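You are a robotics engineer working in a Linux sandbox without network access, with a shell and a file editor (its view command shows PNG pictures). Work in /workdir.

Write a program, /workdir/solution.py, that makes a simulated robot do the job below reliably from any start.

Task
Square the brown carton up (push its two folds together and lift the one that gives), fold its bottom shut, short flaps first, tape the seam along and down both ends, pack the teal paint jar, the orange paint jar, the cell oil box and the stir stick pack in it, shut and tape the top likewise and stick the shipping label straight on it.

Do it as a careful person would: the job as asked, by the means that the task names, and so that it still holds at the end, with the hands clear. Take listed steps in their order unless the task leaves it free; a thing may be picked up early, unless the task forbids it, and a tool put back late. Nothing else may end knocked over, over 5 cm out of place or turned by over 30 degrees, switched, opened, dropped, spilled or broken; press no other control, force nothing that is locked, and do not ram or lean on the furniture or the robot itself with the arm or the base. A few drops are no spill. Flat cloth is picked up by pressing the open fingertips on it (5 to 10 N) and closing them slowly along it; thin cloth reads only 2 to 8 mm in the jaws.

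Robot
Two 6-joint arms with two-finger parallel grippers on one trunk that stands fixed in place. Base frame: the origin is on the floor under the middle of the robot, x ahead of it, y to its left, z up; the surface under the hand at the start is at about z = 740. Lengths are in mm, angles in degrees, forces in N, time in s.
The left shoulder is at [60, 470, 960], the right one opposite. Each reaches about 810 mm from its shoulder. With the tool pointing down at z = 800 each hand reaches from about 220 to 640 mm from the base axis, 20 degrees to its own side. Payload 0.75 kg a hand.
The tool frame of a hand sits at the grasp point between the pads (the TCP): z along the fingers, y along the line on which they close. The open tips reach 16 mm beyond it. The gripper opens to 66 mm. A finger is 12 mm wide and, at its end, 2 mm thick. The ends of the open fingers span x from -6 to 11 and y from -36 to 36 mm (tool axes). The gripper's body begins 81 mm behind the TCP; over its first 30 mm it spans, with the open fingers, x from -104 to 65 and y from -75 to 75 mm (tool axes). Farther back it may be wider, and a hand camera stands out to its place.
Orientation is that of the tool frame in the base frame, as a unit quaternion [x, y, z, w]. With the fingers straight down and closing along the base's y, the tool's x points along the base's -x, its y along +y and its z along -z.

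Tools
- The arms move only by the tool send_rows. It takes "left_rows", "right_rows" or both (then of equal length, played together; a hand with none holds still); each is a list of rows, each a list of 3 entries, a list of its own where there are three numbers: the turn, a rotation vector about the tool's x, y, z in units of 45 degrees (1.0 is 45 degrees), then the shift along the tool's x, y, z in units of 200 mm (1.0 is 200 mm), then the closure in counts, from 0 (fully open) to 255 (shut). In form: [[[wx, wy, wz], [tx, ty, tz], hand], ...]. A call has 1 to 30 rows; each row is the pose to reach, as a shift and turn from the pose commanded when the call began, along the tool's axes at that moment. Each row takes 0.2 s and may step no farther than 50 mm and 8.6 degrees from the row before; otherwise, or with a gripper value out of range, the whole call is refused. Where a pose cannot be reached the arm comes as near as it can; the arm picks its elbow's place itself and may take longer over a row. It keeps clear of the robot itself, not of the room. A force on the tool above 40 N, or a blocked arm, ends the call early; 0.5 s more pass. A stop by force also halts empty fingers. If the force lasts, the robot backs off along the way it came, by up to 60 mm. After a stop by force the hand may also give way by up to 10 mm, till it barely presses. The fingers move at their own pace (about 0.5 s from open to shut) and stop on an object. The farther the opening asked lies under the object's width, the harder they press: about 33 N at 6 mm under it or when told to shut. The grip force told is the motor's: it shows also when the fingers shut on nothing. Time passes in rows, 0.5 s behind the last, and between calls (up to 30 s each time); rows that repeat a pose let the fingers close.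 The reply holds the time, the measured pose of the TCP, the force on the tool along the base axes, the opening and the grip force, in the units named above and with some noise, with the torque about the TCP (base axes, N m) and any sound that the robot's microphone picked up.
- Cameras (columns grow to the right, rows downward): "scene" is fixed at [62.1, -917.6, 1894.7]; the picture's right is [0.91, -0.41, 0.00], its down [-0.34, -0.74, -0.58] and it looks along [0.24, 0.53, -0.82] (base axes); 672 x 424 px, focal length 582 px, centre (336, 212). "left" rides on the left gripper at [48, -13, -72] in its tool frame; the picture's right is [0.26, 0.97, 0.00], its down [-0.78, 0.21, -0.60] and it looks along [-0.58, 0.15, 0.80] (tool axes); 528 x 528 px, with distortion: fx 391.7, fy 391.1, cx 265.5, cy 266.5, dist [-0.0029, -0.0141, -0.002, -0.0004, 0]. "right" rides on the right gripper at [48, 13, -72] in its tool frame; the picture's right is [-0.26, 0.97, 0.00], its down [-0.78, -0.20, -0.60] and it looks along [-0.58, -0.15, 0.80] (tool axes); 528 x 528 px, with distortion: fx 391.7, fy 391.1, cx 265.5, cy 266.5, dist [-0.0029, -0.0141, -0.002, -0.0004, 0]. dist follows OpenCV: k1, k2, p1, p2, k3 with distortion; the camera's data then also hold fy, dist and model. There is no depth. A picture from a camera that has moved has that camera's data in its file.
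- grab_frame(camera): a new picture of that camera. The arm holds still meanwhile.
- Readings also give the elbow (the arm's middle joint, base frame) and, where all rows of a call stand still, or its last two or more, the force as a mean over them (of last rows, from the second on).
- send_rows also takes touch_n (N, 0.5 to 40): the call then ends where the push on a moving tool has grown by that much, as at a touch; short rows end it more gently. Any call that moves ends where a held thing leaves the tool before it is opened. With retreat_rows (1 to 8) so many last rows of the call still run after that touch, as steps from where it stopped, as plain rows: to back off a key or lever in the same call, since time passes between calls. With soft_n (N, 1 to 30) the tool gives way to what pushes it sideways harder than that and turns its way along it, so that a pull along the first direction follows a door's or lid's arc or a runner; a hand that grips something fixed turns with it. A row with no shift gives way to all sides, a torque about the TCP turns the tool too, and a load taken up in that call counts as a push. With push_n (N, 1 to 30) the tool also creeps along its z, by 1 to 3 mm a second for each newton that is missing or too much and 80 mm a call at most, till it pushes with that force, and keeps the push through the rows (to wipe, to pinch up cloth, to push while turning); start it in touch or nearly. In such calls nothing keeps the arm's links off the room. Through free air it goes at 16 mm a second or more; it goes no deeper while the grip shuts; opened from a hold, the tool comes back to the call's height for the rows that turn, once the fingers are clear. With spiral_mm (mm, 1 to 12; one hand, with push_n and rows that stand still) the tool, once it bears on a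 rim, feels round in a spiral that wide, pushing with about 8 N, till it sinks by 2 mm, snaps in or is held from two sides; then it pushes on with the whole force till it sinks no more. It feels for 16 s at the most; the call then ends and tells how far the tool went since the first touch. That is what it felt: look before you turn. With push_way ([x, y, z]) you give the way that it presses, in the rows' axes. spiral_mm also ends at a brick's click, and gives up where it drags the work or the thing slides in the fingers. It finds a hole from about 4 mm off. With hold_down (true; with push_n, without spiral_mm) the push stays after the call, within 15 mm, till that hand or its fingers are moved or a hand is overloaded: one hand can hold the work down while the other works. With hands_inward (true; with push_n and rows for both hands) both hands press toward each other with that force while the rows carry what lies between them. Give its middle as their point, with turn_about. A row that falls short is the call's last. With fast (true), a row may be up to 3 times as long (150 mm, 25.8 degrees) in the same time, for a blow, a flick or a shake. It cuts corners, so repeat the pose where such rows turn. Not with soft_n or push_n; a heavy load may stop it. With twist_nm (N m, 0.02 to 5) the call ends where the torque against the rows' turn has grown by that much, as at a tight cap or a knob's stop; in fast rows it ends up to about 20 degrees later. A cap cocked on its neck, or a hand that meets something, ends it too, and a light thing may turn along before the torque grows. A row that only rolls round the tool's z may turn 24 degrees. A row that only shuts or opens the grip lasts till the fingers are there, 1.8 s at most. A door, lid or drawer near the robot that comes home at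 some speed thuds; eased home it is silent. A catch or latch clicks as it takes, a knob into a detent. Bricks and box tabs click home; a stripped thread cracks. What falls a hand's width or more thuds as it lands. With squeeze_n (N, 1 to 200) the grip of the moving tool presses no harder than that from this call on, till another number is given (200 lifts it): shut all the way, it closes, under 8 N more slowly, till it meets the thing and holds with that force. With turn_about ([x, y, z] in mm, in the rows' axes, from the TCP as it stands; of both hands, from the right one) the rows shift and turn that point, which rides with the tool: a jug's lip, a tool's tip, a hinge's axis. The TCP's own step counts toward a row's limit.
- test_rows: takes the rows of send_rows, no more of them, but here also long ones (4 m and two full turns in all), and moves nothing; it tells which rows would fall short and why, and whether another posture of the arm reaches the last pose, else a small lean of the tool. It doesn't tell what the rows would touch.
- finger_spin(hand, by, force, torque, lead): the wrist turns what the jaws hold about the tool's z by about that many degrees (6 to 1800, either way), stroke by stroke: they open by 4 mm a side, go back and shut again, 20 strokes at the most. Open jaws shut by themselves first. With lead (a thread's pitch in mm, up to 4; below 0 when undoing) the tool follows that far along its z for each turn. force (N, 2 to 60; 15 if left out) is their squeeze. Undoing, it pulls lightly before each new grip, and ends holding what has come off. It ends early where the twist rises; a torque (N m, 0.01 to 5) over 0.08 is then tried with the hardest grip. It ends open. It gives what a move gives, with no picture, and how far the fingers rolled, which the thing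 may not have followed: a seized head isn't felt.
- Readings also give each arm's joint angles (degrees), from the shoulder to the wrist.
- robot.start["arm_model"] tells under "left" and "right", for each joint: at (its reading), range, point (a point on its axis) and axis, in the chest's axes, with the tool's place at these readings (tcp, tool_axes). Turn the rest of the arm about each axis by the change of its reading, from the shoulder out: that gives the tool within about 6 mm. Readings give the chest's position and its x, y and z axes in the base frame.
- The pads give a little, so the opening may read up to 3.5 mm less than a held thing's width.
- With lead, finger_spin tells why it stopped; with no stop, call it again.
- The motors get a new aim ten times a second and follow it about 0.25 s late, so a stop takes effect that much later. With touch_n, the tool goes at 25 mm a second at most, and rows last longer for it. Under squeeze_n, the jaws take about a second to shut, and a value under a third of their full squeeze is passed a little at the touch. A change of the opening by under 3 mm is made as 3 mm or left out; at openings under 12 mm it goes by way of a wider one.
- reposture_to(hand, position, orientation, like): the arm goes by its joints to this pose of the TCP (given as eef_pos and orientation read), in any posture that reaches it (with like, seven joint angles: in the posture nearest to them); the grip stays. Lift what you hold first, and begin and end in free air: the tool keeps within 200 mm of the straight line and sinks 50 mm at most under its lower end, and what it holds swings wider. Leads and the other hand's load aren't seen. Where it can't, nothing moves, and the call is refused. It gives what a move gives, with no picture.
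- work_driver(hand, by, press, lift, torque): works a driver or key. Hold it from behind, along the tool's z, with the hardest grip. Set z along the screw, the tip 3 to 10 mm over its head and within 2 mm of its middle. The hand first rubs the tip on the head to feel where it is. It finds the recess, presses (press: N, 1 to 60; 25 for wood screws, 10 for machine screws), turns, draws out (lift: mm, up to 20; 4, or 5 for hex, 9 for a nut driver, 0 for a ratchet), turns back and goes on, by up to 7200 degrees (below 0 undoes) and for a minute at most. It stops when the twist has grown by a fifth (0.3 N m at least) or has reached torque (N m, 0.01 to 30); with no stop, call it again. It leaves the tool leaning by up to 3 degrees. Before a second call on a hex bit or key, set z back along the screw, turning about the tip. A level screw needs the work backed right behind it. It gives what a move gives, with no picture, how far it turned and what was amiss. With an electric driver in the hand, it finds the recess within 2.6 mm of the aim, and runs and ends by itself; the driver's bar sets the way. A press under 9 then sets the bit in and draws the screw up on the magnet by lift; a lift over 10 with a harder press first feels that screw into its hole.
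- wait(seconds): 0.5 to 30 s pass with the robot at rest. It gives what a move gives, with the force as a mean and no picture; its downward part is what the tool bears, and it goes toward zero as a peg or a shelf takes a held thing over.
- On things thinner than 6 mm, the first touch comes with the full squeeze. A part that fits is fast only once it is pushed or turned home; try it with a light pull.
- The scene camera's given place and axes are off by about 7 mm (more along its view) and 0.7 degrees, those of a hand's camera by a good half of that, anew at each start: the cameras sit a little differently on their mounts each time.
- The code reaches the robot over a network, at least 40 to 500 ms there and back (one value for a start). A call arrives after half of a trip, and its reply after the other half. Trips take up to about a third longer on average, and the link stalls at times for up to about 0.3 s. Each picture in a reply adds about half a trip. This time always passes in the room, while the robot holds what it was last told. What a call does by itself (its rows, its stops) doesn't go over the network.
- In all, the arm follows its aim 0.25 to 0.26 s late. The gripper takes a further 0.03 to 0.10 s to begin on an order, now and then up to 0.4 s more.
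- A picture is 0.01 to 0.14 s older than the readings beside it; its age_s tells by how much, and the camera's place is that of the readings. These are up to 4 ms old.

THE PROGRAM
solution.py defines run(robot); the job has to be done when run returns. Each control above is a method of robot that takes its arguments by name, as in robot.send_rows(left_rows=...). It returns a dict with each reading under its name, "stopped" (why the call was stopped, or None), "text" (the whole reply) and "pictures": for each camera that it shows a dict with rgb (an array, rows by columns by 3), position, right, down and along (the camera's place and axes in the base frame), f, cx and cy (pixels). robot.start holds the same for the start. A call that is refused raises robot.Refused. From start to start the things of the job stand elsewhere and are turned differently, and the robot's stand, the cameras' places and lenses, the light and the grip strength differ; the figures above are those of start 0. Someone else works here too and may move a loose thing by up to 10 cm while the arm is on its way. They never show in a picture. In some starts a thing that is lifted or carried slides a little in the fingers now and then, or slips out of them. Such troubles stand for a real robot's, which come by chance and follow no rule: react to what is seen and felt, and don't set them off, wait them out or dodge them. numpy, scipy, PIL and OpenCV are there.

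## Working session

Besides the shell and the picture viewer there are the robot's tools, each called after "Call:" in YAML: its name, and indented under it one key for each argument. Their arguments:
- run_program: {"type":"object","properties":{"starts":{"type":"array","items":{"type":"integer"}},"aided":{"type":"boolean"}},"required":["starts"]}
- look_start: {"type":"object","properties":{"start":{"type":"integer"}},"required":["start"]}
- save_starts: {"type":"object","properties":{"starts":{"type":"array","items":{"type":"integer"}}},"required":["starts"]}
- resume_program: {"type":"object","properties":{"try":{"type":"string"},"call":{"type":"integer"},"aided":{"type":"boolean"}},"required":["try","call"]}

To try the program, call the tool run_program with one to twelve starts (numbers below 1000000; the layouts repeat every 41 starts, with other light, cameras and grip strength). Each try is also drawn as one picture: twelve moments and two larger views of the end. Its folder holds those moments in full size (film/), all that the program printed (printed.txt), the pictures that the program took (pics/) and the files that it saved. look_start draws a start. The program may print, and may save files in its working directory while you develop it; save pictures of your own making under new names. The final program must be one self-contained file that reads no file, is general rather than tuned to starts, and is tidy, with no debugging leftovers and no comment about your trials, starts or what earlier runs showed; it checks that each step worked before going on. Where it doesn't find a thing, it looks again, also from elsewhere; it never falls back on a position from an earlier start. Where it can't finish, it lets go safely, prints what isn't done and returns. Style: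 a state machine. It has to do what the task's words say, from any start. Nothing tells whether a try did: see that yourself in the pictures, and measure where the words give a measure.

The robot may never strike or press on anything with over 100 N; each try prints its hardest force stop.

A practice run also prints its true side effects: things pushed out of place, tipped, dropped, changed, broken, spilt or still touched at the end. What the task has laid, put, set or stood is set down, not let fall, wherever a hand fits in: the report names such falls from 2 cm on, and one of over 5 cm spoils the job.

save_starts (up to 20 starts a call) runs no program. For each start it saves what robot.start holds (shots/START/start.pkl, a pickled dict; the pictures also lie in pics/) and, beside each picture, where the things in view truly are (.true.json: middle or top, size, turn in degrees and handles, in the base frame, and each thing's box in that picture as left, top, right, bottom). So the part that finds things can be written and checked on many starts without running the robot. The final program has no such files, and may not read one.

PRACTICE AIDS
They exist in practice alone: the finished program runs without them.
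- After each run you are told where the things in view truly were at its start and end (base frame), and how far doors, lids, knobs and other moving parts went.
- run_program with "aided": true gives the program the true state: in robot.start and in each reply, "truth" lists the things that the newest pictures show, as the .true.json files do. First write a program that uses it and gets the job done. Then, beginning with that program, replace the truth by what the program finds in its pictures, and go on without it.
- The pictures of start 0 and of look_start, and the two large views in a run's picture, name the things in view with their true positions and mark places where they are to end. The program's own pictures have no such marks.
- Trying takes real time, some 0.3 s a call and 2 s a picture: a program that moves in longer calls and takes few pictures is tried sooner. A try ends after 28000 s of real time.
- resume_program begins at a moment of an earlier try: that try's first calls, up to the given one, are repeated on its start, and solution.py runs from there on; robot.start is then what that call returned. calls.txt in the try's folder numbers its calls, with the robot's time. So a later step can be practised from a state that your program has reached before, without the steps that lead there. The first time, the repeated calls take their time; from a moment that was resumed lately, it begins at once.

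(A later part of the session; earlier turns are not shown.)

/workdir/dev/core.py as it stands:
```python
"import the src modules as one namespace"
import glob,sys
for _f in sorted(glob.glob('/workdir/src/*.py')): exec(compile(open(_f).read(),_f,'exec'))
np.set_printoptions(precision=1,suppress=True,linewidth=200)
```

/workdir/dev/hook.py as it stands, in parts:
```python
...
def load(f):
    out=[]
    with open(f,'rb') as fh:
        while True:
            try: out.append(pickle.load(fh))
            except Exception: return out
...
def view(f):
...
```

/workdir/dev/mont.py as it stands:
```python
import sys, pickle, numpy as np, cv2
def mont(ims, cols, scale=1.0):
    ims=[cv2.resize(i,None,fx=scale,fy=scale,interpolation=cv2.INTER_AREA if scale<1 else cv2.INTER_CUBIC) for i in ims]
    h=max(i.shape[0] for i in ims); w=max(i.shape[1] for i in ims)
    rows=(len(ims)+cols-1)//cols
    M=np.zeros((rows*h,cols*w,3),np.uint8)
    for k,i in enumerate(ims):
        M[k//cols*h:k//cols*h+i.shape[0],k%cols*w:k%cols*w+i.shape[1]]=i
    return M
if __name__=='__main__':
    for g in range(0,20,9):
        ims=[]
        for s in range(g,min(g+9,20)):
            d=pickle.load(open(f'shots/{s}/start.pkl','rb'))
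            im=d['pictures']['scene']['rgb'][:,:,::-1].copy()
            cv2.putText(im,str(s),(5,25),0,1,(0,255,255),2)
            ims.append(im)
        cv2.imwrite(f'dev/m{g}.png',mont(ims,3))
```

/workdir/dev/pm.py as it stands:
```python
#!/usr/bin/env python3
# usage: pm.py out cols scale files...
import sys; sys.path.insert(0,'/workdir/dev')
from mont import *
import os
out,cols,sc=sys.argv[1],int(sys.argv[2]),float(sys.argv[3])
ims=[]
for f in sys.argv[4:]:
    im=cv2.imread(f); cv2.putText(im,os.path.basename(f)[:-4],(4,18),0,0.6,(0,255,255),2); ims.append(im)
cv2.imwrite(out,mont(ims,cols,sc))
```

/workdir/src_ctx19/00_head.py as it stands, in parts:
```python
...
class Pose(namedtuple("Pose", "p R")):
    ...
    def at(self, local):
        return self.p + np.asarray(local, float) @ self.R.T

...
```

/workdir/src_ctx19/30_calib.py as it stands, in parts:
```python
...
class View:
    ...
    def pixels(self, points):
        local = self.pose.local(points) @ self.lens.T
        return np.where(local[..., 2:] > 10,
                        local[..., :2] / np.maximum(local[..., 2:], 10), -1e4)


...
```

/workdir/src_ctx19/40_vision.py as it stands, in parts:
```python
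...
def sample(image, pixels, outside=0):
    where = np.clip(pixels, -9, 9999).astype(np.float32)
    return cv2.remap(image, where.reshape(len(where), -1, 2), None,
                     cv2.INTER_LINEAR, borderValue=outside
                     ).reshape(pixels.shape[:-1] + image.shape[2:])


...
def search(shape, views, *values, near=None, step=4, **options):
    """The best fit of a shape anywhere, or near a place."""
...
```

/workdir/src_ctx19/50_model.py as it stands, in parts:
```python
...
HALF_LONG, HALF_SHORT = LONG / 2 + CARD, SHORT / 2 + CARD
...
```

View /workdir/dev/a.png

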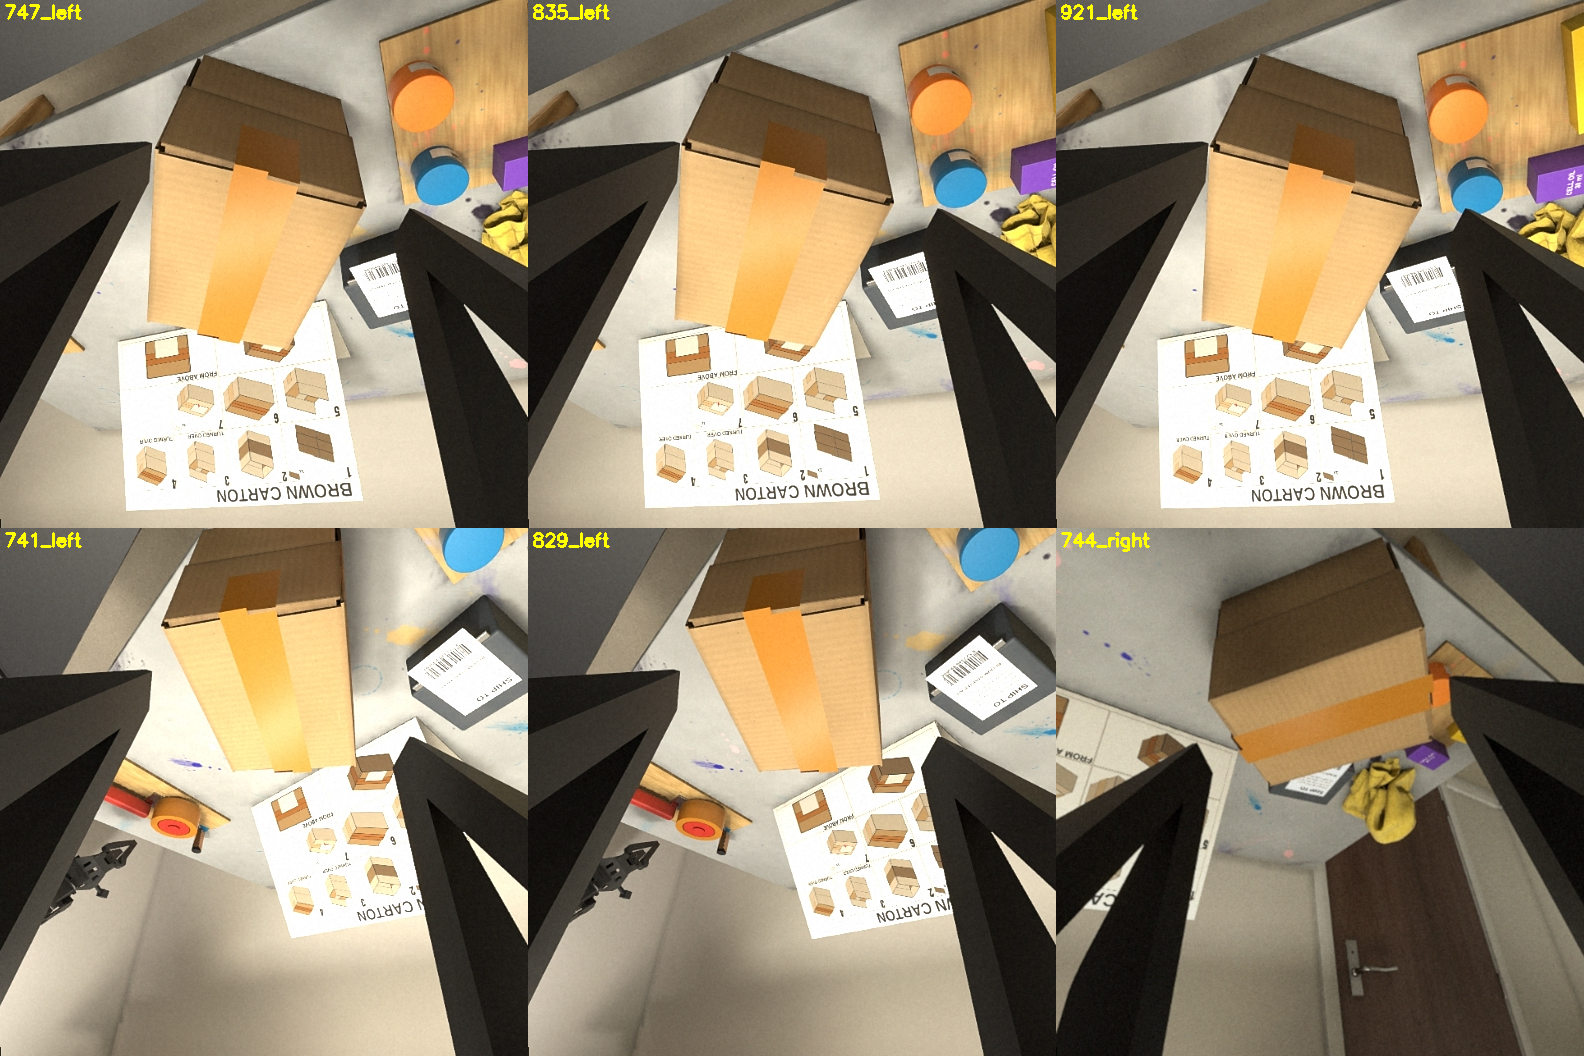

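```bash
cd /workdir && cat dev/tp.py; cat dev/hook.py; python - <<'E'
import numpy as np
from PIL import Image
im=np.array(Image.open('runs/152_start337/pics/747_left.png').convert('RGB')).astype(float)
for t in np.linspace(0,1,12):
    m=np.array([265,182])*(1-t)+np.array([220,332])*t
    l=np.array([190,165])*(1-t)+np.array([170,318])*t
    r=np.array([330,205])*(1-t)+np.array([268,338])*t
    f=lambda p: im[int(p[1])-1:int(p[1])+2,int(p[0])-7:int(p[0])+8].mean((0,1)).round()
    print(f(m),f(l),f(r))
E
```

```text
"tp.py RUNGLOB: the taped faces unfolded from the check pictures -> dev/a.png"
from hook import *
import re
rows=[]
for d in sorted(sum([glob.glob(f'/workdir/runs/{x}*') for x in sys.argv[1].split(',')],[])):
    fs=sorted(glob.glob(d+'/L*.pkl'),key=lambda f:int(re.search(r'L(\d+)',f)[1])); S={n:v for n,k,v in load(d+'/states.bin')}; row=[]
    st=[pickle.load(open(f,'rb'))['state'] for f in fs]
    for state in('tape bottom','tape top'):
        two=[f for f,s in zip(fs,st) if s==state][-2:]; im=np.zeros((121,400,3),np.uint8)
        for f,end in zip(two,(1,-1)):
            n=int(re.search(r'L(\d+)',f)[1])
            if n-1 not in S: continue
            box=pickle.loads(S[n-1])[0].box; v=view(f)
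            u=np.arange(200)[None,:,None]; w=np.arange(-60,61)[:,None,None]
            pts=box.centre+end*np.minimum(u,HALF_LONG)*box.along+w*box.across-(np.maximum(0,u-HALF_LONG)+1)*UP
            part=sample(v.rgb,v.pixels(pts)).astype(float)
            for a,b in((0,109),(109,200)): part[:,a:b]*=vec(190,160,130)/np.median(part[:20,a:b].reshape(-1,3),0)
            part=np.clip(part,0,255).astype(np.uint8)[:,:,::-1]
            if end==1: im[:,:200]=part[:,::-1]
            else: im[:,200:]=part
        im[60,::6]=0; im[::6,[200-108-50,200+108+50]]=(255,0,0)
        cv2.putText(im,d[-3:]+state[4:],(2,12),0,.4,(255,255,255)); row.append(cv2.copyMakeBorder(im,1,1,1,1,0))
    rows.append(np.hstack(row))
if len(rows)%2: rows.append(rows[0]*0)
cv2.imwrite('/workdir/dev/a.png',np.vstack([np.hstack(rows[i:i+2]) for i in range(0,len(rows),2)]))
"dev only: logging, truth, resume"
import sys,glob,json,pickle,os; sys.path.insert(0,'/workdir/dev')
from core import *
import core
class D: yaw=0; n=0; T={}; verbose=True; log={}; job=None; moved=()
def P(*a):
    with open('log.txt','a') as f: print(*a,file=f)
def I(v): return '['+' '.join('%d'%round(x) for x in v)+']'
def key(r): return (r.get('t'),tuple(r['left_eef_pos']),tuple(r['right_eef_pos']))
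def truth(r):
    for t in r.get('truth') or []:
        if not t.get('fixed'):
            t['fixed']=1
            for k in('centre','top'):
                if k in t: t[k]=list(rot_z(D.yaw)@t[k])
            if 'yaw' in t: t['yaw']+=D.yaw
        t['n']=D.n; D.T[t['name'].replace('brown carton ','')]=t
def angles(full=False):
    T={n:t for n,t in D.T.items() if t['n']==D.n}
    g=lambda n:('%d'%T[n]['now'] if n in T else '-')
    w=[T[n]['now'] if n!='back wall' else 180-T[n]['now'] for n in ('left wall','right wall','back wall') if n in T]
    o='W'+('%d'%w[0] if w else '-')
    for e in ('bottom','top')[:1+(full or getattr(D,'top',False))]:
        s=','.join(g(f'{a} {e} flap') for a in ('left','right','front','back'))
        if s.strip('0,-'): o+=' '+e[0].upper()+':'+s
    if 'inside' in T and (full or getattr(D,'inside',False)): o+=' in'+I(T['inside']['top']+[T['inside']['yaw']])
    return o
class Proxy:
    def __init__(s,robot): s._r=robot; s.start=robot.start; s.Refused=robot.Refused
    def __getattr__(s,name):
        f=getattr(s._r,name)
        def call(**kw):
            r=f(**kw)
            if name=='test_rows': return r
            D.n+=1; truth(r)
            if name=='grab_frame':
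                c=kw['camera']; pic=r['pictures'][c]; D.last=f'L{D.n:03d}_{c}'
            if r.get('heard'): P('    heard',D.n,r['heard'])
            if 'out of reach' in r.get('text',''): P('    SHORT',D.n,[l[:200] for l in r['text'].split('\n') if 'out of reach' in l])
            if r.get('stopped'): P('    STOPPED',D.n,r['stopped'][:100])
            return r
        return call
Rig.__getstate__=lambda s:{k:v for k,v in s.__dict__.items() if k not in('robot','reply')}
def save(rig):
    D.log[key(rig.reply)]=pickle.dumps((D.job,D.n,D.T,{k:v for k,v in rig.reply.items() if k!='pictures'}))
    with open('states.bin','ab') as f: pickle.dump((D.n,key(rig.reply),D.log[key(rig.reply)]),f)
def load(f):
    out=[]
    with open(f,'rb') as fh:
        while True:
            try: out.append(pickle.load(fh))
            except Exception: return out
def wrapm(name,after):
    f=getattr(Rig,name)
    def g(s,*a,**k):
        try: r=f(s,*a,**k); return r
        finally: after(s,a,locals().get('r'))
    setattr(Rig,name,g)
def dry(): return getattr(D,"dry",False)
def after_play(s,a,r):
    save(s); D.played=D.n
    if D.verbose: P(f'#{D.n}',' '.join(f"{m.name[0]} {I(m.tips)} e{I(m.tips-m.target.at((0,0,16)))} F{I(m.force)} g{m.gap:.0f}" for m in a[0]),angles())
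def after_look(s,a,v):
    if v is None: return
    cv2.imwrite(D.last+'.png',v.rgb[:,:,::-1]); d=dict(v.__dict__); d.pop('rgb'); d['arm']=v.arm and v.arm.name; d['truth']=[t for t in D.T.values() if t['n']==D.n]; d['arms']=[(m.q,m.gap) for m in s.arms]; d['state']=getattr(D.job,'state',None)
    pickle.dump(d,open(D.last+'.pkl','wb'))
wrapm('play',after_play); wrapm('wait',lambda s,a,r:save(s)); wrapm('look',after_look)
class Holder: pass
def begin(robot,make=None):
    "the job object: new, or restored from the moment that is resumed"
    px=Proxy(robot); r=robot.start
    if r['t']>0:
        best=(1e9,None,None); k0=key(r)
        for f in sorted(glob.glob('/workdir/runs/*/states.bin'),reverse=True)[:80]:
            for n,k,v in load(f):
                d=abs(k[0]-k0[0])*2+np.abs(vec(*k[1],*k[2])-vec(*k0[1],*k0[2])).sum()
                if d<best[0]-1e-6 or (f==best[1] and abs(d-best[0])<1e-6): best=(d,f,v)
            if best[0]<1e-6: break
        D.job,D.n,D.T,_=pickle.loads(best[2])
        px.start=dict(r,pictures=pickle.load(open('/workdir/shots/0/start.pkl','rb'))['pictures'])
        if not isinstance(D.job,Job):
            old=D.job.rig; D.job=Job(px); D.job.rig=old; D.job.left,D.job.right=old.arms
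        for k,v in Job(px).__dict__.items(): D.job.__dict__.setdefault(k,v)
        for a in D.job.rig.arms:
            for k,v in Arm(a.name).__dict__.items(): a.__dict__.setdefault(k,v)
        D.job.rig.robot=px; D.job.rig.take(r); P('resumed from',best[1],D.n,'dist %.1f'%best[0])
    elif make: D.job=make(px)
    else: D.job=Job(px)
    truth(r); return D.job
def view(f):
    "a saved look"
    f=f[:-4] if f[-4]=='.' else f; v=View.__new__(View); v.__dict__.update(pickle.load(open(f+'.pkl','rb'))); v.rgb=np.ascontiguousarray(cv2.imread(f+'.png')[:,:,::-1]); v.file=f
    if hasattr(v,'dist'): v.rgb=cv2.undistort(v.rgb,v.lens,v.dist)
    v.arm=v.arm and Arm(v.arm)
    if hasattr(v,'mount'):
        v.told=v.mount
        if v.arm: v.model=Arm(v.arm.name); v.model.mount=v.mount
    return v
core.P=P
def _print(*a):
    import traceback; e=sys.exc_info()[2]
    P('! TROUBLE',D.n,*a,[f.filename.split('/')[-1][:2]+':%d'%f.lineno for f in traceback.extract_tb(e) if 'src' in f.filename][1:5] if e else '')
core.print=_print
def tlook(job):
    v=D.verbose; job.rig.look(); return D.T
def wall_angle():
    c=[(t['n'],t['now'] if n!='back wall' else 180-t['now']) for n,t in D.T.items() if n in('left wall','right wall','back wall')]
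    return max(c)[1]
def parts(): P('    ',{k.replace(' wall',''):I(v['centre']) for k,v in D.T.items() if 'wall' in k and v['n']>=D.n-1})
def flaps(e='bottom'): return [D.T[f'{a} {e} flap']['now'] for a in ('left','right','front','back')]
def gunlog():
    j=D.job; t=D.T.get('red tape gun'); R=j.right
    if not t or t['n']!=D.n or not R.held: return ''
    hd=rot_z(D.yaw)@vec(*t['handles'][0]); d=unit(vec(*t['centre'])-hd); G0=R.pose.R@GRIP.R.T
    gz=unit(G0[:,2]-d*(d@G0[:,2])); G=np.c_[d,np.cross(gz,d),gz]@rot_z(-10.2); r=hd+G@ROLLER; b=j.box; A=np.c_[b.along,b.across,UP]
    return ' roller'+I((r-b.centre)@A)+' e%.0f'%np.degrees(np.arctan2(-G[2,0],-G[:,0]@b.along))+' turn%s'%rotvec(G0.T@G)[1:].round(1)+' bite'+I((R.pose.p-hd)@G)+' F'+I(R.force@A)+' g%.1f'%R.gap
def after_play2(s,a,r):
    if getattr(D,'gun',0): P(f'#{D.n}',gunlog(),' '.join(f"{m.name[0]} e{I((m.tips-m.target.at((0,0,16)))@np.c_[D.job.box.along,D.job.box.across,UP])}" for m in a[0]),angles())
wrapm('play',after_play2)
def why(arm,poses):
    m=Arm.margin; Arm.margin=lambda s,q:0
    qs=[(arm.postures(p) or [np.zeros(6)])[0] for p in poses]; Arm.margin=m
    for k in range(6): P('!',arm.name[0],'q%d'%(k+1),I(np.array(qs)[:,k]))
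core.why=why
def goodslog():
    b=D.job.box; P('   ',[(g.name[:4],I((vec(*t['centre'])-b.centre)@np.c_[b.along,b.across]),t['foot_top_z'][0],t['tilt'],round(t['yaw'])) for g in GOODS for t in [D.T[g.name]] if t['n']>D.n-3 and t['centre'][1]<30],angles())

def true_values(shape,v):
    n=shape.name; T=D.T
    try:
        if n in('flat carton','opened carton'):
            t=T['inside']; return [*(vec(*t['top'])+rot_z(t['yaw'])@vec(75,44.5,0))[:2],t['yaw'],wall_angle()][:len(v)]
        if n=='carton':
            t=T['inside']; assert t['n']>D.n-6; W=wall_angle(); u=heading(t['yaw']); bot=D.job.box.top>TABLE+150; nn=np.cross(UP,u)*(1 if bot else -1)
            c=vec(*t['top'])+75*cos(W)*u+75*(sin(W)-1)*nn
            return [*c[:2],t['yaw']]
        t=T[{'label':'shipping label','tape gun':'red tape gun'}.get(n,n)]
        return [*(t['handles'][0] if 'gun' in n else t['centre'])[:2],t['yaw']+90*('oil' in n or 'label' in n)]
    except Exception: return None
def versus(shape,v):
    t=true_values(shape,v)
    if t is None: return ''
    d=vec(*v[:len(t)])-t; d[2]=wrap(d[2],90 if shape is BOARD else shape.period); d[:2]-=getattr(D.job,'dshift',0); return 'd'+I(d)
fit0=core.fit
def fit1(*a,**k): r=fit0(*a,**k); D.q.append(r.quality); return r
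core.fit=fit1; D.q=[]
def wrapj(name):
    f=getattr(Job,name)
    def g(j,shape,*a,**k):
        D.q=[]; r=None
        try: r=f(j,shape,*a,**k); return r
        finally: P(f'  {name[:3]} #{D.n}',shape.name[:6],'q'+','.join('%d'%(100*q) for q in D.q),*(() if r is None else (I(r),versus(shape,r),angles(True).split(' in')[0] if shape.name=='carton' and name=='locate' else '')))
    setattr(Job,name,g)
wrapj('locate'); wrapj('confirm')
adj0=core.adjust
def adj1(v):
    r=adj0(v)
    P('  cal agree %.2f sd %.2f'%(r[2],r[1][[9,10,27,28]].max()),'level',levelling(r[3])[2:5].round(1)); return r
core.adjust=adj1
def steps(job,first,last=None):
    s=first; tr=Counter()
    while s:
        job.state=s; save(job.rig); P(f'== {s} @{getattr(D,"played",D.n)}'); nxt=step(job,s,tr)
        if s=='survey' and D.T and nxt not in(s,None):
            sh=[FLAT,BOARD,LABEL]+[good_shape(g,8) for g in GOODS]; job.dshift=np.mean([job.seen[x.name][:2]-true_values(x,[0]*3)[:2] for x in sh],0); P('  shift',I(job.dshift),'spot',I(job.spot))
        if s.startswith('pack') and D.T and not dry(): goodslog()
        if s==last or tr[s]>=getattr(D,'tries',9): break
        s=nxt
    if not s: let_go(job)
    job.rig.wait(); P('END',D.n)
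def looks(run,n,k=3,back=5):
    import re
    return [view(f) for f in [f for f in sorted(glob.glob(f'/workdir/runs/{run}*/L*.png')) if n-back<=int(re.search(r'L(\d+)',f)[1])<=n][-k:]]
def overlay(V,shape,val,out='/workdir/dev/a.png',scale=1):
    ims=[]
    for v in V:
        im=v.rgb[:,:,::-1].copy(); parts=placed(shape,val); w,_=outline(v,parts)
        for p in v.pixels(w@np.vstack(parts)): cv2.circle(im,tuple(np.rint(p*8).astype(int)),6,(0,255,0),-1,shift=3)
        ims.append(cv2.resize(im,None,fx=scale*528/im.shape[0],fy=scale*528/im.shape[0],interpolation=cv2.INTER_AREA))
    cv2.imwrite(out,np.hstack(ims))

ra0=core.roll_along
sg0=core.sight_gun
def sg1(job):
    D.q=[]; g=None
    try: g=sg0(job); return g
    finally:
        b=job.box; A=np.c_[b.along,b.across,UP]
        P('   sight',D.n,'q'+','.join('%d'%(100*q) for q in D.q),*(() if g is None else ('tilt %.1f'%rotvec(g.R@GRIP.R.T)[1],I(g.p-GRIP.p),'roller',I((job.right.pose.at(g.local(ROLLER))-b.centre-vec(*getattr(job,'dshift',(0,0)),0))@A))),'true',gunlog()[:45])
core.sight_gun=sg1
def ra1(job,grip,way):
    ra0(job,grip,way)
    if len(way)>1: P('   gun',D.n,gunlog(),angles())
core.roll_along=ra1
[254. 174.  92.] [240. 193. 131.] [233. 188. 127.]
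[254. 183. 100.] [250. 201. 135.] [236. 189. 125.]
[255. 193. 112.] [250. 201. 134.] [248. 198. 131.]
[255. 203. 124.] [254. 209. 140.] [253. 205. 136.]
[254. 208. 129.] [255. 212. 142.] [254. 204. 136.]
[254. 207. 125.] [254. 209. 141.] [253. 202. 134.]
[254. 202. 113.] [254. 212. 142.] [254. 206. 137.]
[254. 193.  99.] [254. 209. 140.] [255. 208. 139.]
[254. 188.  88.] [254. 209. 140.] [254. 206. 137.]
[254. 185.  81.] [254. 209. 140.] [255. 213. 143.]
[255. 185.  76.] [254. 210. 141.] [254. 213. 143.]
[254. 182.  71.] [254. 215. 144.] [254. 212. 143.]
```

```bash
cd /workdir && cat src/68_room.py src/65_job.py src/90_main.py
```

```text
# ---------------------------------------------------------------- making room

SLACK = 10              # added to a stroke that was lost in the arm's softness


def sliding(arm, track):
    """The options to run the fingertips along points, at slopes that grip."""
    az = azimuth(np.mean(track, axis=0) - arm.shoulder)
    points = [track[0] + 100 * UP, *track, track[-1] + 100 * UP]
    return [[tips_at(point, aim(az, dip, roll)) for point in points]
            for dip, roll in ((88, 0), (79, 0), (49, 90), (49, -90))]


def track_of(local, old, new):
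    """The way of a point on a thing that goes from old values to new ones."""
    return [frame(values).at(local) for values in np.linspace(old, new, 5)]


def slide(job, tracks, force=19):
    """Press fingertips on a loose thing and take it along, {arm: points}."""
    rig = job.rig
    ways = {}
    for arm, track in tracks.items():
        arm.grip = SHUT
        ways[arm] = job.enter(arm, *sliding(arm, track), enough=8)

    def all_go(part, drag=None, **options):
        push = {arm: force * (drag * heading(azimuth(track[-1] - track[0])) - UP)
                for arm, track in tracks.items() if drag is not None}
        rig.move(**{arm.name: part(way) for arm, way in ways.items()},
                 push=push, **options)

    all_go(lambda way: way[1].raised(12), mm=20)
    require(all(arm.pose.p[2] < arm.target.p[2] + 9 for arm in ways),
            "something is in the way of the fingers")
    rig.settle(*ways, within=3)
    all_go(lambda way: way[1], 0, mm=6, relax=False)
    all_go(lambda way: way[1], .2, relax=False)
    all_go(lambda way: way[2:-1], .42, mm=12, relax=False)
    all_go(lambda way: way[-2], 0, relax=False)
    all_go(lambda way: way[-1], mm=20)


def shift(job, local, old, new):
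    """Slide a thing with the hand that reaches, or else a part of the way.
    Returns its new values."""
    track = track_of(local, old, new)
    margins = {arm: ease(arm, *sliding(arm, track)[:2]) for arm in job.rig.arms}
    idle, arm = sorted(margins, key=margins.get)
    if margins[arm] < 5 and norm((new - old)[:2]) > 30:
        return shift(job, local, old, old + .7 * (new - old))
    job.park(idle)
    slide(job, {arm: track})
    return new


def slide_box(job, place, turning):
    """Slide the shut carton to a place; to turn it, with a hand on each long
    flap and no farther right than they both reach."""
    old, new = (vec(*box.centre[:2], box.seam) for box in (job.box, place))
    height = place.top - TABLE
    if turning:
        new[1] = max(new[1], STAND_Y + 40)
    if turning and old[1] > STAND_Y:
        slide(job, {job.left: track_of((80, -22, height), old, new),
                    job.right: track_of((-80, 22, height), old, new)}, 13)
    else:
        new = shift(job, (0, 0, height), old, vec(*new[:2], old[2]))
    job.stands(Box(*new, place.top))


def move_board(job, goal, local):
    """Slide the order board to a place by a point on it; in short strokes,
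    since the fingers slip toward the goods."""
    stalls = 0
    for _ in range(9):
        board = job.seen[BOARD.name]
        way = vec(*goal - board[:2], 0, 0)
        if norm(way) < 16:
            return
        guess = shift(job, (*local[:2], BOARD_TOP), board,
                      board + min(norm(way) + stalls * SLACK, 70) * unit(way))
        job.park(job.right)
        moved = norm((job.locate(BOARD, guess, job.left) - board)[:2])
        stalls = stalls + 1 if moved < 6 else 0
    raise Trouble("the order board does not follow the fingers")


def clear_space(job):
    """Slide the order board out of the way of the work. It stays straight if
    it is taken near its centre of weight, which lies toward the jars."""
    board = job.find_again(BOARD, job.left)
    places = {good: frame(board).inverse().then(find_good(job, good)) for good in GOODS}
    centre = 16 * unit(sum(places[good].p for good in GOODS if good.round))

    def room(point, good):
        length, width, _ = good.size
        along, across, _ = np.abs(places[good].local(point))
        return np.hypot(max(0, along - (length - width) / 2), across) - width / 2

    def cost(point):
        return norm(point - centre) - 9 * min(30, *(room(point, g) for g in GOODS))

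    move_board(job, vec(board[0], max(board[1], job.turn_y + 380)),
               min(product(range(-80, 81, 8), range(-80, 81, 8), [0]), key=cost))
    for good in GOODS:
        job.seen[good.name][:2] += (job.seen[BOARD.name] - board)[:2]


def surroundings(job):
    """Points on the rims of what the flat carton has to keep clear of."""
    def rim(shape, middle, length, width):
        corners = cuboid(length, width, 0, 0)[[0, 2, 6, 4, 0]] + (*middle, 0)
        return frame(job.seen[shape.name]).at(
            np.vstack(np.linspace(corners[:-1], corners[1:], 8)))

    return np.vstack([rim(LABEL, (15, 0), 144, 118), rim(BOARD, (0, 0), 200, 200),
                      rim(GUN, (93, 17), 350, 180),
                      np.linspace((200, -600, 0), (200, 100, 0), 30)])


def two_tracks(job, old, new):
    """The ways of both hands' fingertips that turn the flat carton, with the
    left hand as far from the goods as it reaches."""
    left, right = job.rig.arms
    points = [vec(s, w, FLAT_TOP) for s in range(-150, 151, 30)
              for w in range(-90, 91, 30)]
    for point in sorted(points, key=lambda p: np.max(track_of(p, old, new), 0)[1]):
        track = track_of(point, old, new)
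        if ease(left, *sliding(left, track)) > 7:
            other = point - 170 * unit(point * (1, 1, 0) - (1, 0, 0))
            return {left: track, right: track_of(other, old, new)}
    return None


def bring_flat(job):
    """Slide the flat carton to where both hands can open it."""
    left, right = job.rig.arms
    home = vec(job.spot[0], STAND_Y - 5, -90)
    places = [home[:2] + (dx, dy) for dx in range(-15, 150, 15)
              for dy in range(-150, 60, 15)]
    things = surroundings(job)

    def overlap(values):
        outside = np.abs(frame(values).local(things)[:, :2]) - FLAT_HALF
        return max(0, 8 - outside.max(1).min())

    def best_place(flat, yaw, caution):
        return min((vec(*place, yaw) for place in places),
                   key=lambda new: norm((new - home) * (1, 1, 4)) + caution * sum(
                       map(overlap, np.linspace(flat, new, 5)[1:])))

    def next_slide(flat, shoves):
        """Turn it if both hands reach, else shove it with one. If shoving makes
        no room to spare, it may brush past its neighbours."""
        askew = np.clip(flat[2] - home[2], -45, 45)
        stalls = max(shoves - 1, 0)
        for caution in vec(3, 1.5, .8, .4) / 2 ** stalls:
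            new = best_place(flat, flat[2] - askew, caution)
            tracks = abs(askew) > 5 and two_tracks(job, flat, new)
            if tracks:
                return new, tracks
            new = best_place(flat, flat[2], caution)
            if norm(new - flat) > 12:
                break
        job.park(left)
        new = new + min(stalls, 2) * SLACK * unit(new - flat)
        return new, {right: track_of((0, 0, FLAT_TOP), flat, new)}

    shoves = 0
    for _ in range(10):
        flat = job.find_again(FLAT, left, right, distance=480)
        flat[2] = home[2] + wrap(flat[2] - home[2])
        off = flat - home
        if (abs(off[2]) < 18 and off[0] < 70 and overlap(flat) < max(6, 3 * shoves)
                and ease(left, *blocking_ways(left, flat)) > 10
                and ease(right, *pushing_ways(flat)) > 6):
            return
        new, tracks = next_slide(flat, shoves)
        shoves = shoves + 1 if len(tracks) == 1 else 0
        slide(job, tracks)
        job.seen[FLAT.name] = new
    raise Trouble("the flat carton cannot be brought within reach")


def restore_board(job):
    """Slide the order board back, after the carton if that is in its way."""
    home, box = job.board_home, job.box
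    board = job.find_again(BOARD, job.left)
    if norm((board - home)[:2]) < 25:
        return
    overlap = box.centre[1] + 150 - placed(BOARD, home)[0][:, 1].min()
    if overlap > 10:
        carton = vec(*box.centre[:2], box.seam)
        shift(job, (0, 0, box.top - TABLE), carton, carton - (0, overlap, 0))
        job.stands(Box(carton[0], carton[1] - overlap, box.seam, box.top))
    move_board(job, home[:2], (0, 0))


# ---------------------------------------------------------------- the job

OVERVIEW = {"left": (48, 70), "right": (-18, 18, 48)}
SURE = .42          # the quality from which on a fit counts
Taken = namedtuple("Taken", "above grasp gap")


def check_grip(arm, name, width):
    require(width / 3 < arm.gap < width + 8, f"the {name} is not held")


class Job:
    """What is known of the work, and the moves that all steps share."""

    def __init__(self, robot):
        self.rig = Rig(robot)
        self.left, self.right = self.rig.arms
        self.seen = {}              # each thing's last values, by its name
        self.heaps = []
        self.spot = None            # where the carton is shut and taped
        self.turn_y = None          # where it is turned over, clear of the gun
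        self.box = None
        self.flaps = ALL_UP
        self.taken = {}             # where each hand has to return what it holds
        self.packed = set()         # the goods that have reached the carton
        self.doubted = np.zeros(2)  # where a thing was last missed
        self.board_home = self.gun_home = None

    def swing(self, arm, posture):
        for stop in route(arm, posture, self.heaps):
            self.rig.swing(**{arm.name: stop})

    def enter(self, arm, *options, enough=15):
        """Swing to the start of the best of some lists of poses; return it."""
        poses, posture = choose(arm, options, enough)
        self.swing(arm, posture)
        return poses

    def park(self, *arms):
        for arm in arms:
            if np.abs(arm.goal - PARK).max() > 1:
                self.swing(arm, PARK)

    def grasp(self, arm, above, **options):
        """Shut the hand, which has come down from the posture above."""
        self.rig.grip(arm, SHUT, **options)
        self.taken[arm] = Taken(above, arm.target, arm.gap)

    def put_back(self, arm):
        """Return what a hand holds to its place."""
        above, grasp, _ = self.taken[arm]
        self.swing(arm, above)
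        self.rig.go(arm, grasp.raised(55), mm=15)
        arm.carry()
        self.rig.go(arm, grasp, mm=8)
        del self.taken[arm]
        self.rig.grip(arm, OPEN, squeeze_n=200)
        self.rig.go(arm, arm.forward(above), mm=20)

    def watch(self, arm, point, distance, *azimuths):
        """Take a picture with the point a little above the fingertips."""
        def facing(axes):
            camera = Pose(np.zeros(3), axes).then(arm.mount)
            sight = camera.R @ unit((0, -.22, 1))
            return [Pose(point - distance * sight - camera.p, axes)]

        arm.grip = OPEN
        self.enter(arm, *[facing(aim(az, dip))
                          for az in azimuths or [azimuth(point - arm.shoulder)]
                          for dip in (80, 70, 60, 50, 90)])
        return self.rig.look(arm)

    def overview(self, *arms):
        """Pictures of the table from high up, and from the scene camera."""
        views = []
        for arm in arms:
            arm.grip = OPEN
            for waist in OVERVIEW[arm.name]:
                self.swing(arm, vec(waist, -17, 90, 0, 106, 0))
                views.append(self.rig.look(arm))
            self.park(arm)
        return views + [self.rig.look()]

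    def locate(self, shape, guess, *arms, distance=430, others=()):
        """Find a thing near a guess or near others, and failing that anywhere."""
        middle = np.vstack(placed(shape, guess)).mean(0)
        arms = list(filter(None, arms))
        views = [self.watch(arm, middle, distance) for arm in arms]
        views.append(self.rig.look())
        found = best_of(fit(shape, start, views) for start in (guess, *others))
        if found.quality < .6:
            found = best_of([
                found, search(shape, views, *guess[3:], near=guess, doubt=4)])
        if found.quality < SURE:
            views += self.overview(*arms)
            found = search(shape, views, *guess[3:], doubt=7)
        require(found.quality >= SURE, f"the {shape.name} is not to be seen")
        values = self.seen[shape.name] = found.values
        values[2] = guess[2] + wrap(values[2] - guess[2], shape.period)
        return values

    def find_again(self, shape, *arms, **options):
        return self.locate(shape, self.seen[shape.name], *arms, **options)

    def confirm(self, shape, *arms, within=12):
        """Make sure, without moving, that a thing is still where it was. A
        doubt that a proper look has already cleared does not count again."""
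        values = self.seen[shape.name]
        found = fit(shape, values, [self.rig.look(arm) for arm in arms], 20, 99)
        if found.quality > .3 and norm((found.values - values)[:2]) < within:
            return found.values
        if norm(values[:2] - self.doubted) < 5:
            return found.values if found.quality > .7 else values
        self.doubted = values[:2].copy()
        raise Trouble(f"the {shape.name} seems to have moved")

    def stands(self, box):
        self.box = box
        self.heaps = [(box.at(0, 0, FLAP * cos(min(self.flaps))), 135)]
        return box

    def find_box(self, *arms):
        """Look at the standing carton and return its long flaps' angles. As an
        open tube it may be askew; it is then taken as it will stand when
        squared up from its far wall."""
        box = self.box
        place = *box.centre[:2], box.seam, 0
        x, y, seam, skew, *flaps = self.locate(
            standing_tube(box.top, *self.flaps[2:]), place + self.flaps[:2],
            *arms or self.rig.arms,
            others=[place + ALL_DOWN[:2]] if self.flaps == SPRUNG else [])
        centre = vec(x, y, 0)
        if self.flaps == ALL_UP and box.top == ON_FLAPS:
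            centre -= rot_z(seam) @ vec(sin(skew), cos(skew) - 1, 0) * SHORT / 2
        self.stands(Box(*centre[:2], seam, box.top))
        return flaps

    def confirm_box(self, *arms):
        self.confirm(standing_tube(self.box.top, *self.flaps[2:]), *arms, None)


def survey(job):
    """Find all things, and choose where to work."""
    views = job.overview(job.left, job.right)

    def find(shape, *values, near=None):
        found = search(shape, views, *values, near=near)
        for arm, y in ((job.right, -600), (job.right, -250), (job.left, 50)):
            if found.quality < SURE:
                views.append(job.watch(arm, vec(470, y, TABLE), 430))
                job.park(arm)
                found = search(shape, views, *values, near=near)
        require(found.quality >= SURE, f"the {shape.name} is not to be seen")
        job.seen[shape.name] = found.values
        return found.values

    goods = [find(good_shape(good, BOARD_TOP)) for good in GOODS]
    job.board_home = find(BOARD, 0, near=(*np.median(goods, axis=0)[:2], goods[3][2]))
    label, flat, gun = find(LABEL), find(FLAT), find(GUN)
    label[2], job.gun_home = wrap(label[2], 180), gun
    feeder = frame(label).shifted(15 * heading(label[2]))
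    roll = frame(gun).shifted(rot_z(gun[2]) @ ROLL)
    for arm in job.rig.arms:
        arm.obstacles = [PLATFORM, Block(feeder, vec(72, 59, LABEL_HEIGHT)),
                         Block(roll, vec(50, 50, 63))]
    if slits(views, flat, 30) > slits(views, flat, -30):
        flat[2] -= 180
    job.spot = vec(np.clip(table_edge(views) + 122, 350, 415),
                   np.clip(label[1], -140, -120), TABLE)
    job.turn_y = np.clip(roll.p[1] + 335, STAND_Y, -130)



# ---------------------------------------------------------------- the states

def let_go(job):
    """Put back what the hands hold and take them clear of the work."""
    rig = job.rig
    job.taken = {arm: taken for arm, taken in job.taken.items()
                 if arm.gap > taken.gap / 2 - 2}
    for arm in rig.arms:
        if arm not in job.taken:
            arm.carry()
            with suppress(Trouble):
                rig.grip(arm, closure(arm.gap + 12), relax=True, squeeze_n=200)
    for arm in (job.right, job.left):
        steep = arm.target.R[2, 2] < -.8
        with suppress(Trouble):
            if arm.tips[2] < TABLE + 270 and not steep:
                rig.go(arm, arm.target.backed(45), mm=15)
        with suppress(Trouble):
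            while headroom(arm, arm.goal, job.heaps) < 10:
                rig.go(arm, arm.target.raised(50), mm=15)
        with suppress(Trouble):
            if arm in job.taken:
                job.put_back(arm)
            job.park(arm)


# What a state does, the next state, and the state to go on from after trouble.
State = namedtuple("State", "action then retry", defaults=[None])
STATES = {
    "calibrate": State(lambda job: calibrate(job.rig), "survey"),
    "survey": State(survey, "clear space"),
    "clear space": State(clear_space, "bring carton"),
    "bring carton": State(bring_flat, "square up"),
    "square up": State(open_carton, "stand up", "bring carton"),
    "stand up": State(stand_carton, "fold bottom short flaps"),
    "fold bottom short flaps": State(fold_shorts, "fold bottom long flaps"),
    "fold bottom long flaps": State(fold_longs, "tape bottom"),
    "tape bottom": State(tape, "turn over"),
    "turn over": State(turn_over, "pack teal jar"),
    "pack teal jar": State(partial(pack, good=GOODS[0]), "pack orange jar"),
    "pack orange jar": State(partial(pack, good=GOODS[1]), "pack cell oil"),
    "pack cell oil": State(partial(pack, good=GOODS[2]), "pack stir sticks"),
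    "pack stir sticks": State(partial(pack, good=GOODS[3]), "fold top short flaps"),
    "fold top short flaps": State(fold_shorts, "fold top long flaps"),
    "fold top long flaps": State(fold_longs, "tape top"),
    "tape top": State(tape, "stick label"),
    "stick label": State(stick_label, "check label", "check label"),
    "check label": State(find_label, "press label", "stick label"),
    "press label": State(press_label, "restore board", "check label"),
    "restore board": State(restore_board, None)}
ATTEMPTS = 6


def step(job, name, troubles):
    """Work one state. Returns the next one, or None at the end."""
    state = STATES[name]
    try:
        state.action(job)
        return state.then
    except (Trouble, ValueError, cv2.error) as trouble:
        print(f"{name}: {trouble}")
    troubles[name] += 1
    if troubles[name] < ATTEMPTS:
        let_go(job)
        return state.retry or name
    names = list(STATES)
    first = min(names.index(name), names.index(state.retry or name))
    print("not done:", ", ".join(names[first:]))
    return None


def run(robot):
    job, troubles = Job(robot), Counter()
    name = "calibrate"
    while name:
        name = step(job, name, troubles)
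    let_go(job)
```

```bash
cd /workdir/dev && cat > tq.py <<'E'
"tq.py RUNGLOB: tape colour contrasts"
from hook import *
import re
pos=[];neg=[];endp=[]
def con(view,box,s,h):
    r,g,b=sample(view.rgb, view.pixels(np.array([[box.at(s, middle + n, h) for n in range(-9, 10, 2)] for middle in (0, -50, 50)]))).mean(1).T + 1
    return r[0]/g[0]/max(r[1:]/g[1:]), g[0]/b[0]/max(g[1:]/b[1:]), r[0]/b[0]/max(r[1:]/b[1:]), r[0]
for d in sorted(sum([glob.glob(f'/workdir/runs/{x}*') for x in sys.argv[1].split(',')],[])):
    fs=sorted(glob.glob(d+'/L*.pkl'),key=lambda f:int(re.search(r'L(\d+)',f)[1])); S={n:v for n,k,v in load(d+'/states.bin')}
    st=[pickle.load(open(f,'rb'))['state'] for f in fs]
    for state in('tape bottom','tape top'):
        two=[f for f,s in zip(fs,st) if s==state][-2:]
        for f,end in zip(two,(1,-1)):
            n=int(re.search(r'L(\d+)',f)[1])
            if n-1 not in S: continue
            box=pickle.loads(S[n-1])[0].box; v=view(f)
            pos+=[con(v,box,end*s,0) for s in range(5,96,15)]
            endp+=[con(v,box,end*HALF_LONG,h) for h in (-14,-36)]
            neg+=[con(v,box,end*HALF_LONG,h) for h in (-80,-95)]
for n,a in(('pos',pos),('end',endp),('neg',neg)):
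    a=np.array(a); print(n,len(a)); print(np.percentile(a,[0,.5,2,10,50,90,98,99.5,100],axis=0).T.round(3))
a=np.array(pos); print(a[np.argsort(a[:,0])[:12]].round(3))
E
python tq.py 141_,142_,149_
```

```text
pos 994
[[  1.1   1.1   1.1   1.1   1.2   1.3   1.3   1.3   1.3]
 [  1.    1.    1.    1.1   1.4   1.9   1.9   2.    2.1]
 [  1.1   1.1   1.1   1.2   1.6   2.3   2.4   2.5   2.6]
 [151.8 154.7 164.6 179.1 203.  230.3 250.9 255.6 255.8]]
end 284
[[  1.1   1.1   1.1   1.1   1.2   1.2   1.2   1.3   1.3]
 [  1.    1.    1.    1.1   1.2   1.7   1.9   2.4   2.7]
 [  1.1   1.1   1.1   1.3   1.4   2.    2.3   3.    3.4]
 [ 55.   56.8  60.1  67.1  91.  138.  152.5 165.2 167.3]]
neg 284
[[  1.    1.    1.    1.    1.    1.2   1.2   1.2   1.3]
 [  0.8   0.8   0.9   0.9   1.    1.2   1.3   1.6   2.1]
 [  0.8   0.8   0.9   0.9   1.    1.5   1.6   2.    2.6]
 [ 46.2  47.3  51.3  57.4  86.3 119.1 129.8 142.7 146.2]]
[[  1.1   1.    1.1 200.6]
 [  1.1   1.    1.1 189.6]
 [  1.1   1.    1.1 204.1]
 [  1.1   1.    1.1 208.1]
 [  1.1   1.    1.1 176.4]
 [  1.1   1.    1.1 185.4]
 [  1.1   1.    1.1 244.5]
 [  1.1   1.    1.1 180.1]
 [  1.1   1.    1.1 222.5]
 [  1.1   1.    1.1 210. ]
 [  1.1   1.    1.1 218. ]
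 [  1.1   1.    1.1 186.2]]
```

```bash
cd /workdir && cat runs/152_start362/printed.txt | head; cat dev/bf.py; cat dev/exp.py; ls runs/152_start362/pics | grep png | tail -60 | tr '\n' ' '
```

```text
bring carton: stopped in row 7 (right hand): the force on the tool passed its limit at 42 N (the readings are from after the stop); the commanded pose is now the measured one
bring carton: stopped in row 6 (right hand): the force on the tool passed its limit at 42 N (the readings are from after the stop); the commanded pose is now the measured one
bring carton: stopped in row 6 (right hand): the force on the tool passed its limit at 41 N (the readings are from after the stop); the commanded pose is now the measured one
bring carton: stopped in row 6 (right hand): the force on the tool passed its limit at 40 N (the readings are from after the stop); the commanded pose is now the measured one
bring carton: stopped in row 6 (right hand): the force on the tool passed its limit at 42 N (the readings are from after the stop); the commanded pose is now the measured one
bring carton: stopped in row 6 (right hand): the force on the tool passed its limit at 40 N (the readings are from after the stop); the commanded pose is now the measured one
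not done: bring carton, square up, stand up, fold bottom short flaps, fold bottom long flaps, tape bottom, turn over, pack teal jar, pack orange jar, pack cell oil, pack stir sticks, fold top short flaps, fold top long flaps, tape top, stick label, check label, press label, restore board
#!/usr/bin/env python3
# planner simulation of bring_flat with noisy slides
import sys; sys.path.insert(0,'/workdir/dev')
from dry2 import *
import dry2
def one(arg):
    s,N=arg; out=[]
    for seed in range(N):
        rng=np.random.default_rng(seed); S=SITES[s]; edge=max(S['e']+12,228)
        j=G.job=Job(Fake())
        for a in j.rig.arms: a.goal=a.q=PARK; a.sent=a.command(PARK)
        sh=vec(*rng.normal(0,4,2),0)
        label=vec(*S['label'])+sh; gun=vec(*GUNS.get(str(s),[edge+130,min(-540,placed(FLAT,vec(*S['flat']))[1][:,1].min()-205),0]))+sh
        roll=frame(gun).shifted(rot_z(gun[2])@ROLL); feeder=frame(label).shifted(15*heading(label[2]))
        for arm in j.rig.arms: arm.obstacles=[PLATFORM,Block(feeder,vec(72,59,LABEL_HEIGHT)),Block(roll,vec(50,50,63))]
        j.spot=vec(np.clip(edge+122+rng.normal(0,3),350,415),np.clip(label[1],-140,-120),TABLE); j.turn_y=np.clip(roll.p[1]+335,STAND_Y,-130)
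        b=vec(*S['board'],5); b[1]=max(b[1],j.turn_y+380-rng.uniform(0,16))
        j.seen={FLAT.name:vec(*S['flat'])+sh,BOARD.name:b,LABEL.name:label,GUN.name:gun}
        T=dict(v=j.seen[FLAT.name].copy(),n=0,ov=0,path=[]); lost=rng.uniform(5,32)
        things=surroundings(j)
        def ov(v): return -(np.abs(frame(v).local(things)[:,:2])-FLAT_HALF).max(1).min()
        def find(shape,*a,**k):
            new=j.seen[FLAT.name]; d=new-T['v']; d[2]=wrap(d[2]); L=norm(d[:2])
            if T.get('hands')==1: T['v']=T['v']+vec(*d[:2]*max(0,L-lost)/max(L,1),rng.normal(0,.1*max(0,L-lost)))
            elif T.get('hands')==2: T['v']=T['v']+d*rng.uniform(.7,1)+vec(*rng.normal(0,8,2),0)
            T['hands']=0; T['ov']=max(T['ov'],ov(T['v'])); v=T['v'].copy(); v[2]=-90+wrap(v[2]+90); o=-(np.abs(frame(v).local(things)[:,:2])-FLAT_HALF).max(1); T['path'].append('%d,%d,%d:%s%d/%d/%d'%(*v,'LBGP'[o.argmax()//32],o.max(),ease(j.left,*blocking_ways(j.left,v)),ease(j.right,*pushing_ways(v))))
            j.seen[FLAT.name]=T['v']+rng.normal(0,.3,3); return j.seen[FLAT.name]
        def sl(job,tracks,*a): T['n']+=1; T['hands']=len(tracks)
        j.find_again=find; j.park=lambda *a:None; core.slide=sl
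        ok=False
        for k in range(3):
            try: core.bring_flat(j); ok=True; break
            except Trouble: pass
        out.append((T['n'] if ok else -T['n'],round(T['ov'])))
        if os.environ.get('V') and (not ok or T['n']>int(os.environ['V'])): print(s,seed,round(lost),'x%d'%j.spot[0],*T['path'][:9],flush=True)
    return f"{s} n{[o[0] for o in out]} ov{max(o[1] for o in out)}"
if __name__=='__main__':
    import multiprocessing as mp
    N=int(sys.argv[1])
    with mp.Pool(2) as p:
        for l in p.imap(one,[(int(x),N) for x in sys.argv[2:] or range(41)]): print(l,flush=True)
from hook import *
FIRST=None; LAST=None
def run(robot):
    j=begin(robot); D.top=True; D.tries=5
    steps(j,FIRST or getattr(j,'state','calibrate'),LAST)
054_right.png 057_right.png 059_right.png 062_right.png 064_right.png 068_right.png 071_right.png 073_right.png 076_right.png 078_right.png 081_right.png 083_right.png 086_right.png 093_left.png 096_left.png 099_right.png 102_right.png 104_right.png 106_scene.png 108_left.png 109_scene.png 111_left.png 112_scene.png 114_left.png 115_scene.png 117_left.png 118_scene.png 120_left.png 121_scene.png 135_left.png 136_scene.png 146_left.png 147_scene.png 157_left.png 158_scene.png 168_left.png 169_scene.png 179_left.png 180_scene.png 182_left.png 184_right.png 185_scene.png 196_left.png 198_right.png 199_scene.png 215_left.png 218_right.png 219_scene.png 240_left.png 242_right.png 243_scene.png 263_left.png 265_right.png 266_scene.png 286_left.png 288_right.png 289_scene.png 309_left.png 311_right.png 312_scene.png 
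```

```bash
cd /workdir/dev && sed -i 's/^pos=\[\];/np.set_printoptions(precision=3,suppress=True); pos=[];/; s/for h in (-80,-95)/for h in (-100,-115) if box.top-TABLE+h>20/' tq.py && python tq.py 141_,142_,149_; cd ..; python dev/pm.py dev/a.png 3 1 runs/152_start362/pics/{182_left,196_left,215_left,184_right,198_right,311_right}.png
```

```text
pos 994
[[  1.077   1.08    1.087   1.101   1.183   1.252   1.26    1.266   1.27 ]
 [  0.976   0.989   1.014   1.055   1.367   1.852   1.943   1.992   2.064]
 [  1.06    1.078   1.105   1.164   1.622   2.313   2.43    2.494   2.573]
 [151.8   154.668 164.572 179.1   203.    230.3   250.928 255.6   255.8  ]]
end 284
[[  1.087   1.095   1.1     1.132   1.174   1.224   1.245   1.268   1.272]
 [  0.973   0.991   1.009   1.104   1.229   1.667   1.886   2.385   2.68 ]
 [  1.073   1.086   1.117   1.259   1.441   2.042   2.342   2.991   3.43 ]
 [ 55.     56.752  60.066  67.06   91.05  138.02  152.532 165.191 167.3  ]]
neg 144
[[  0.957   0.959   0.964   0.985   0.996   1.004   1.011   1.015   1.021]
 [  0.878   0.905   0.94    0.975   0.992   1.004   1.015   1.018   1.02 ]
 [  0.863   0.885   0.92    0.965   0.99    1.004   1.014   1.019   1.026]
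 [ 48.5    51.86   55.544  58.93   84.05  119.1   135.186 142.281 146.5  ]]
[[  1.077   1.015   1.093 200.6  ]
 [  1.077   1.006   1.084 189.6  ]
 [  1.078   1.015   1.095 204.1  ]
 [  1.079   1.047   1.13  208.1  ]
 [  1.08    1.024   1.105 176.4  ]
 [  1.08    1.007   1.088 185.4  ]
 [  1.08    1.038   1.121 244.5  ]
 [  1.081   1.042   1.127 180.1  ]
 [  1.083   1.026   1.111 222.5  ]
 [  1.083   0.984   1.072 210.   ]
 [  1.084   1.021   1.107 218.   ]
 [  1.085   0.977   1.06  186.2  ]]
```

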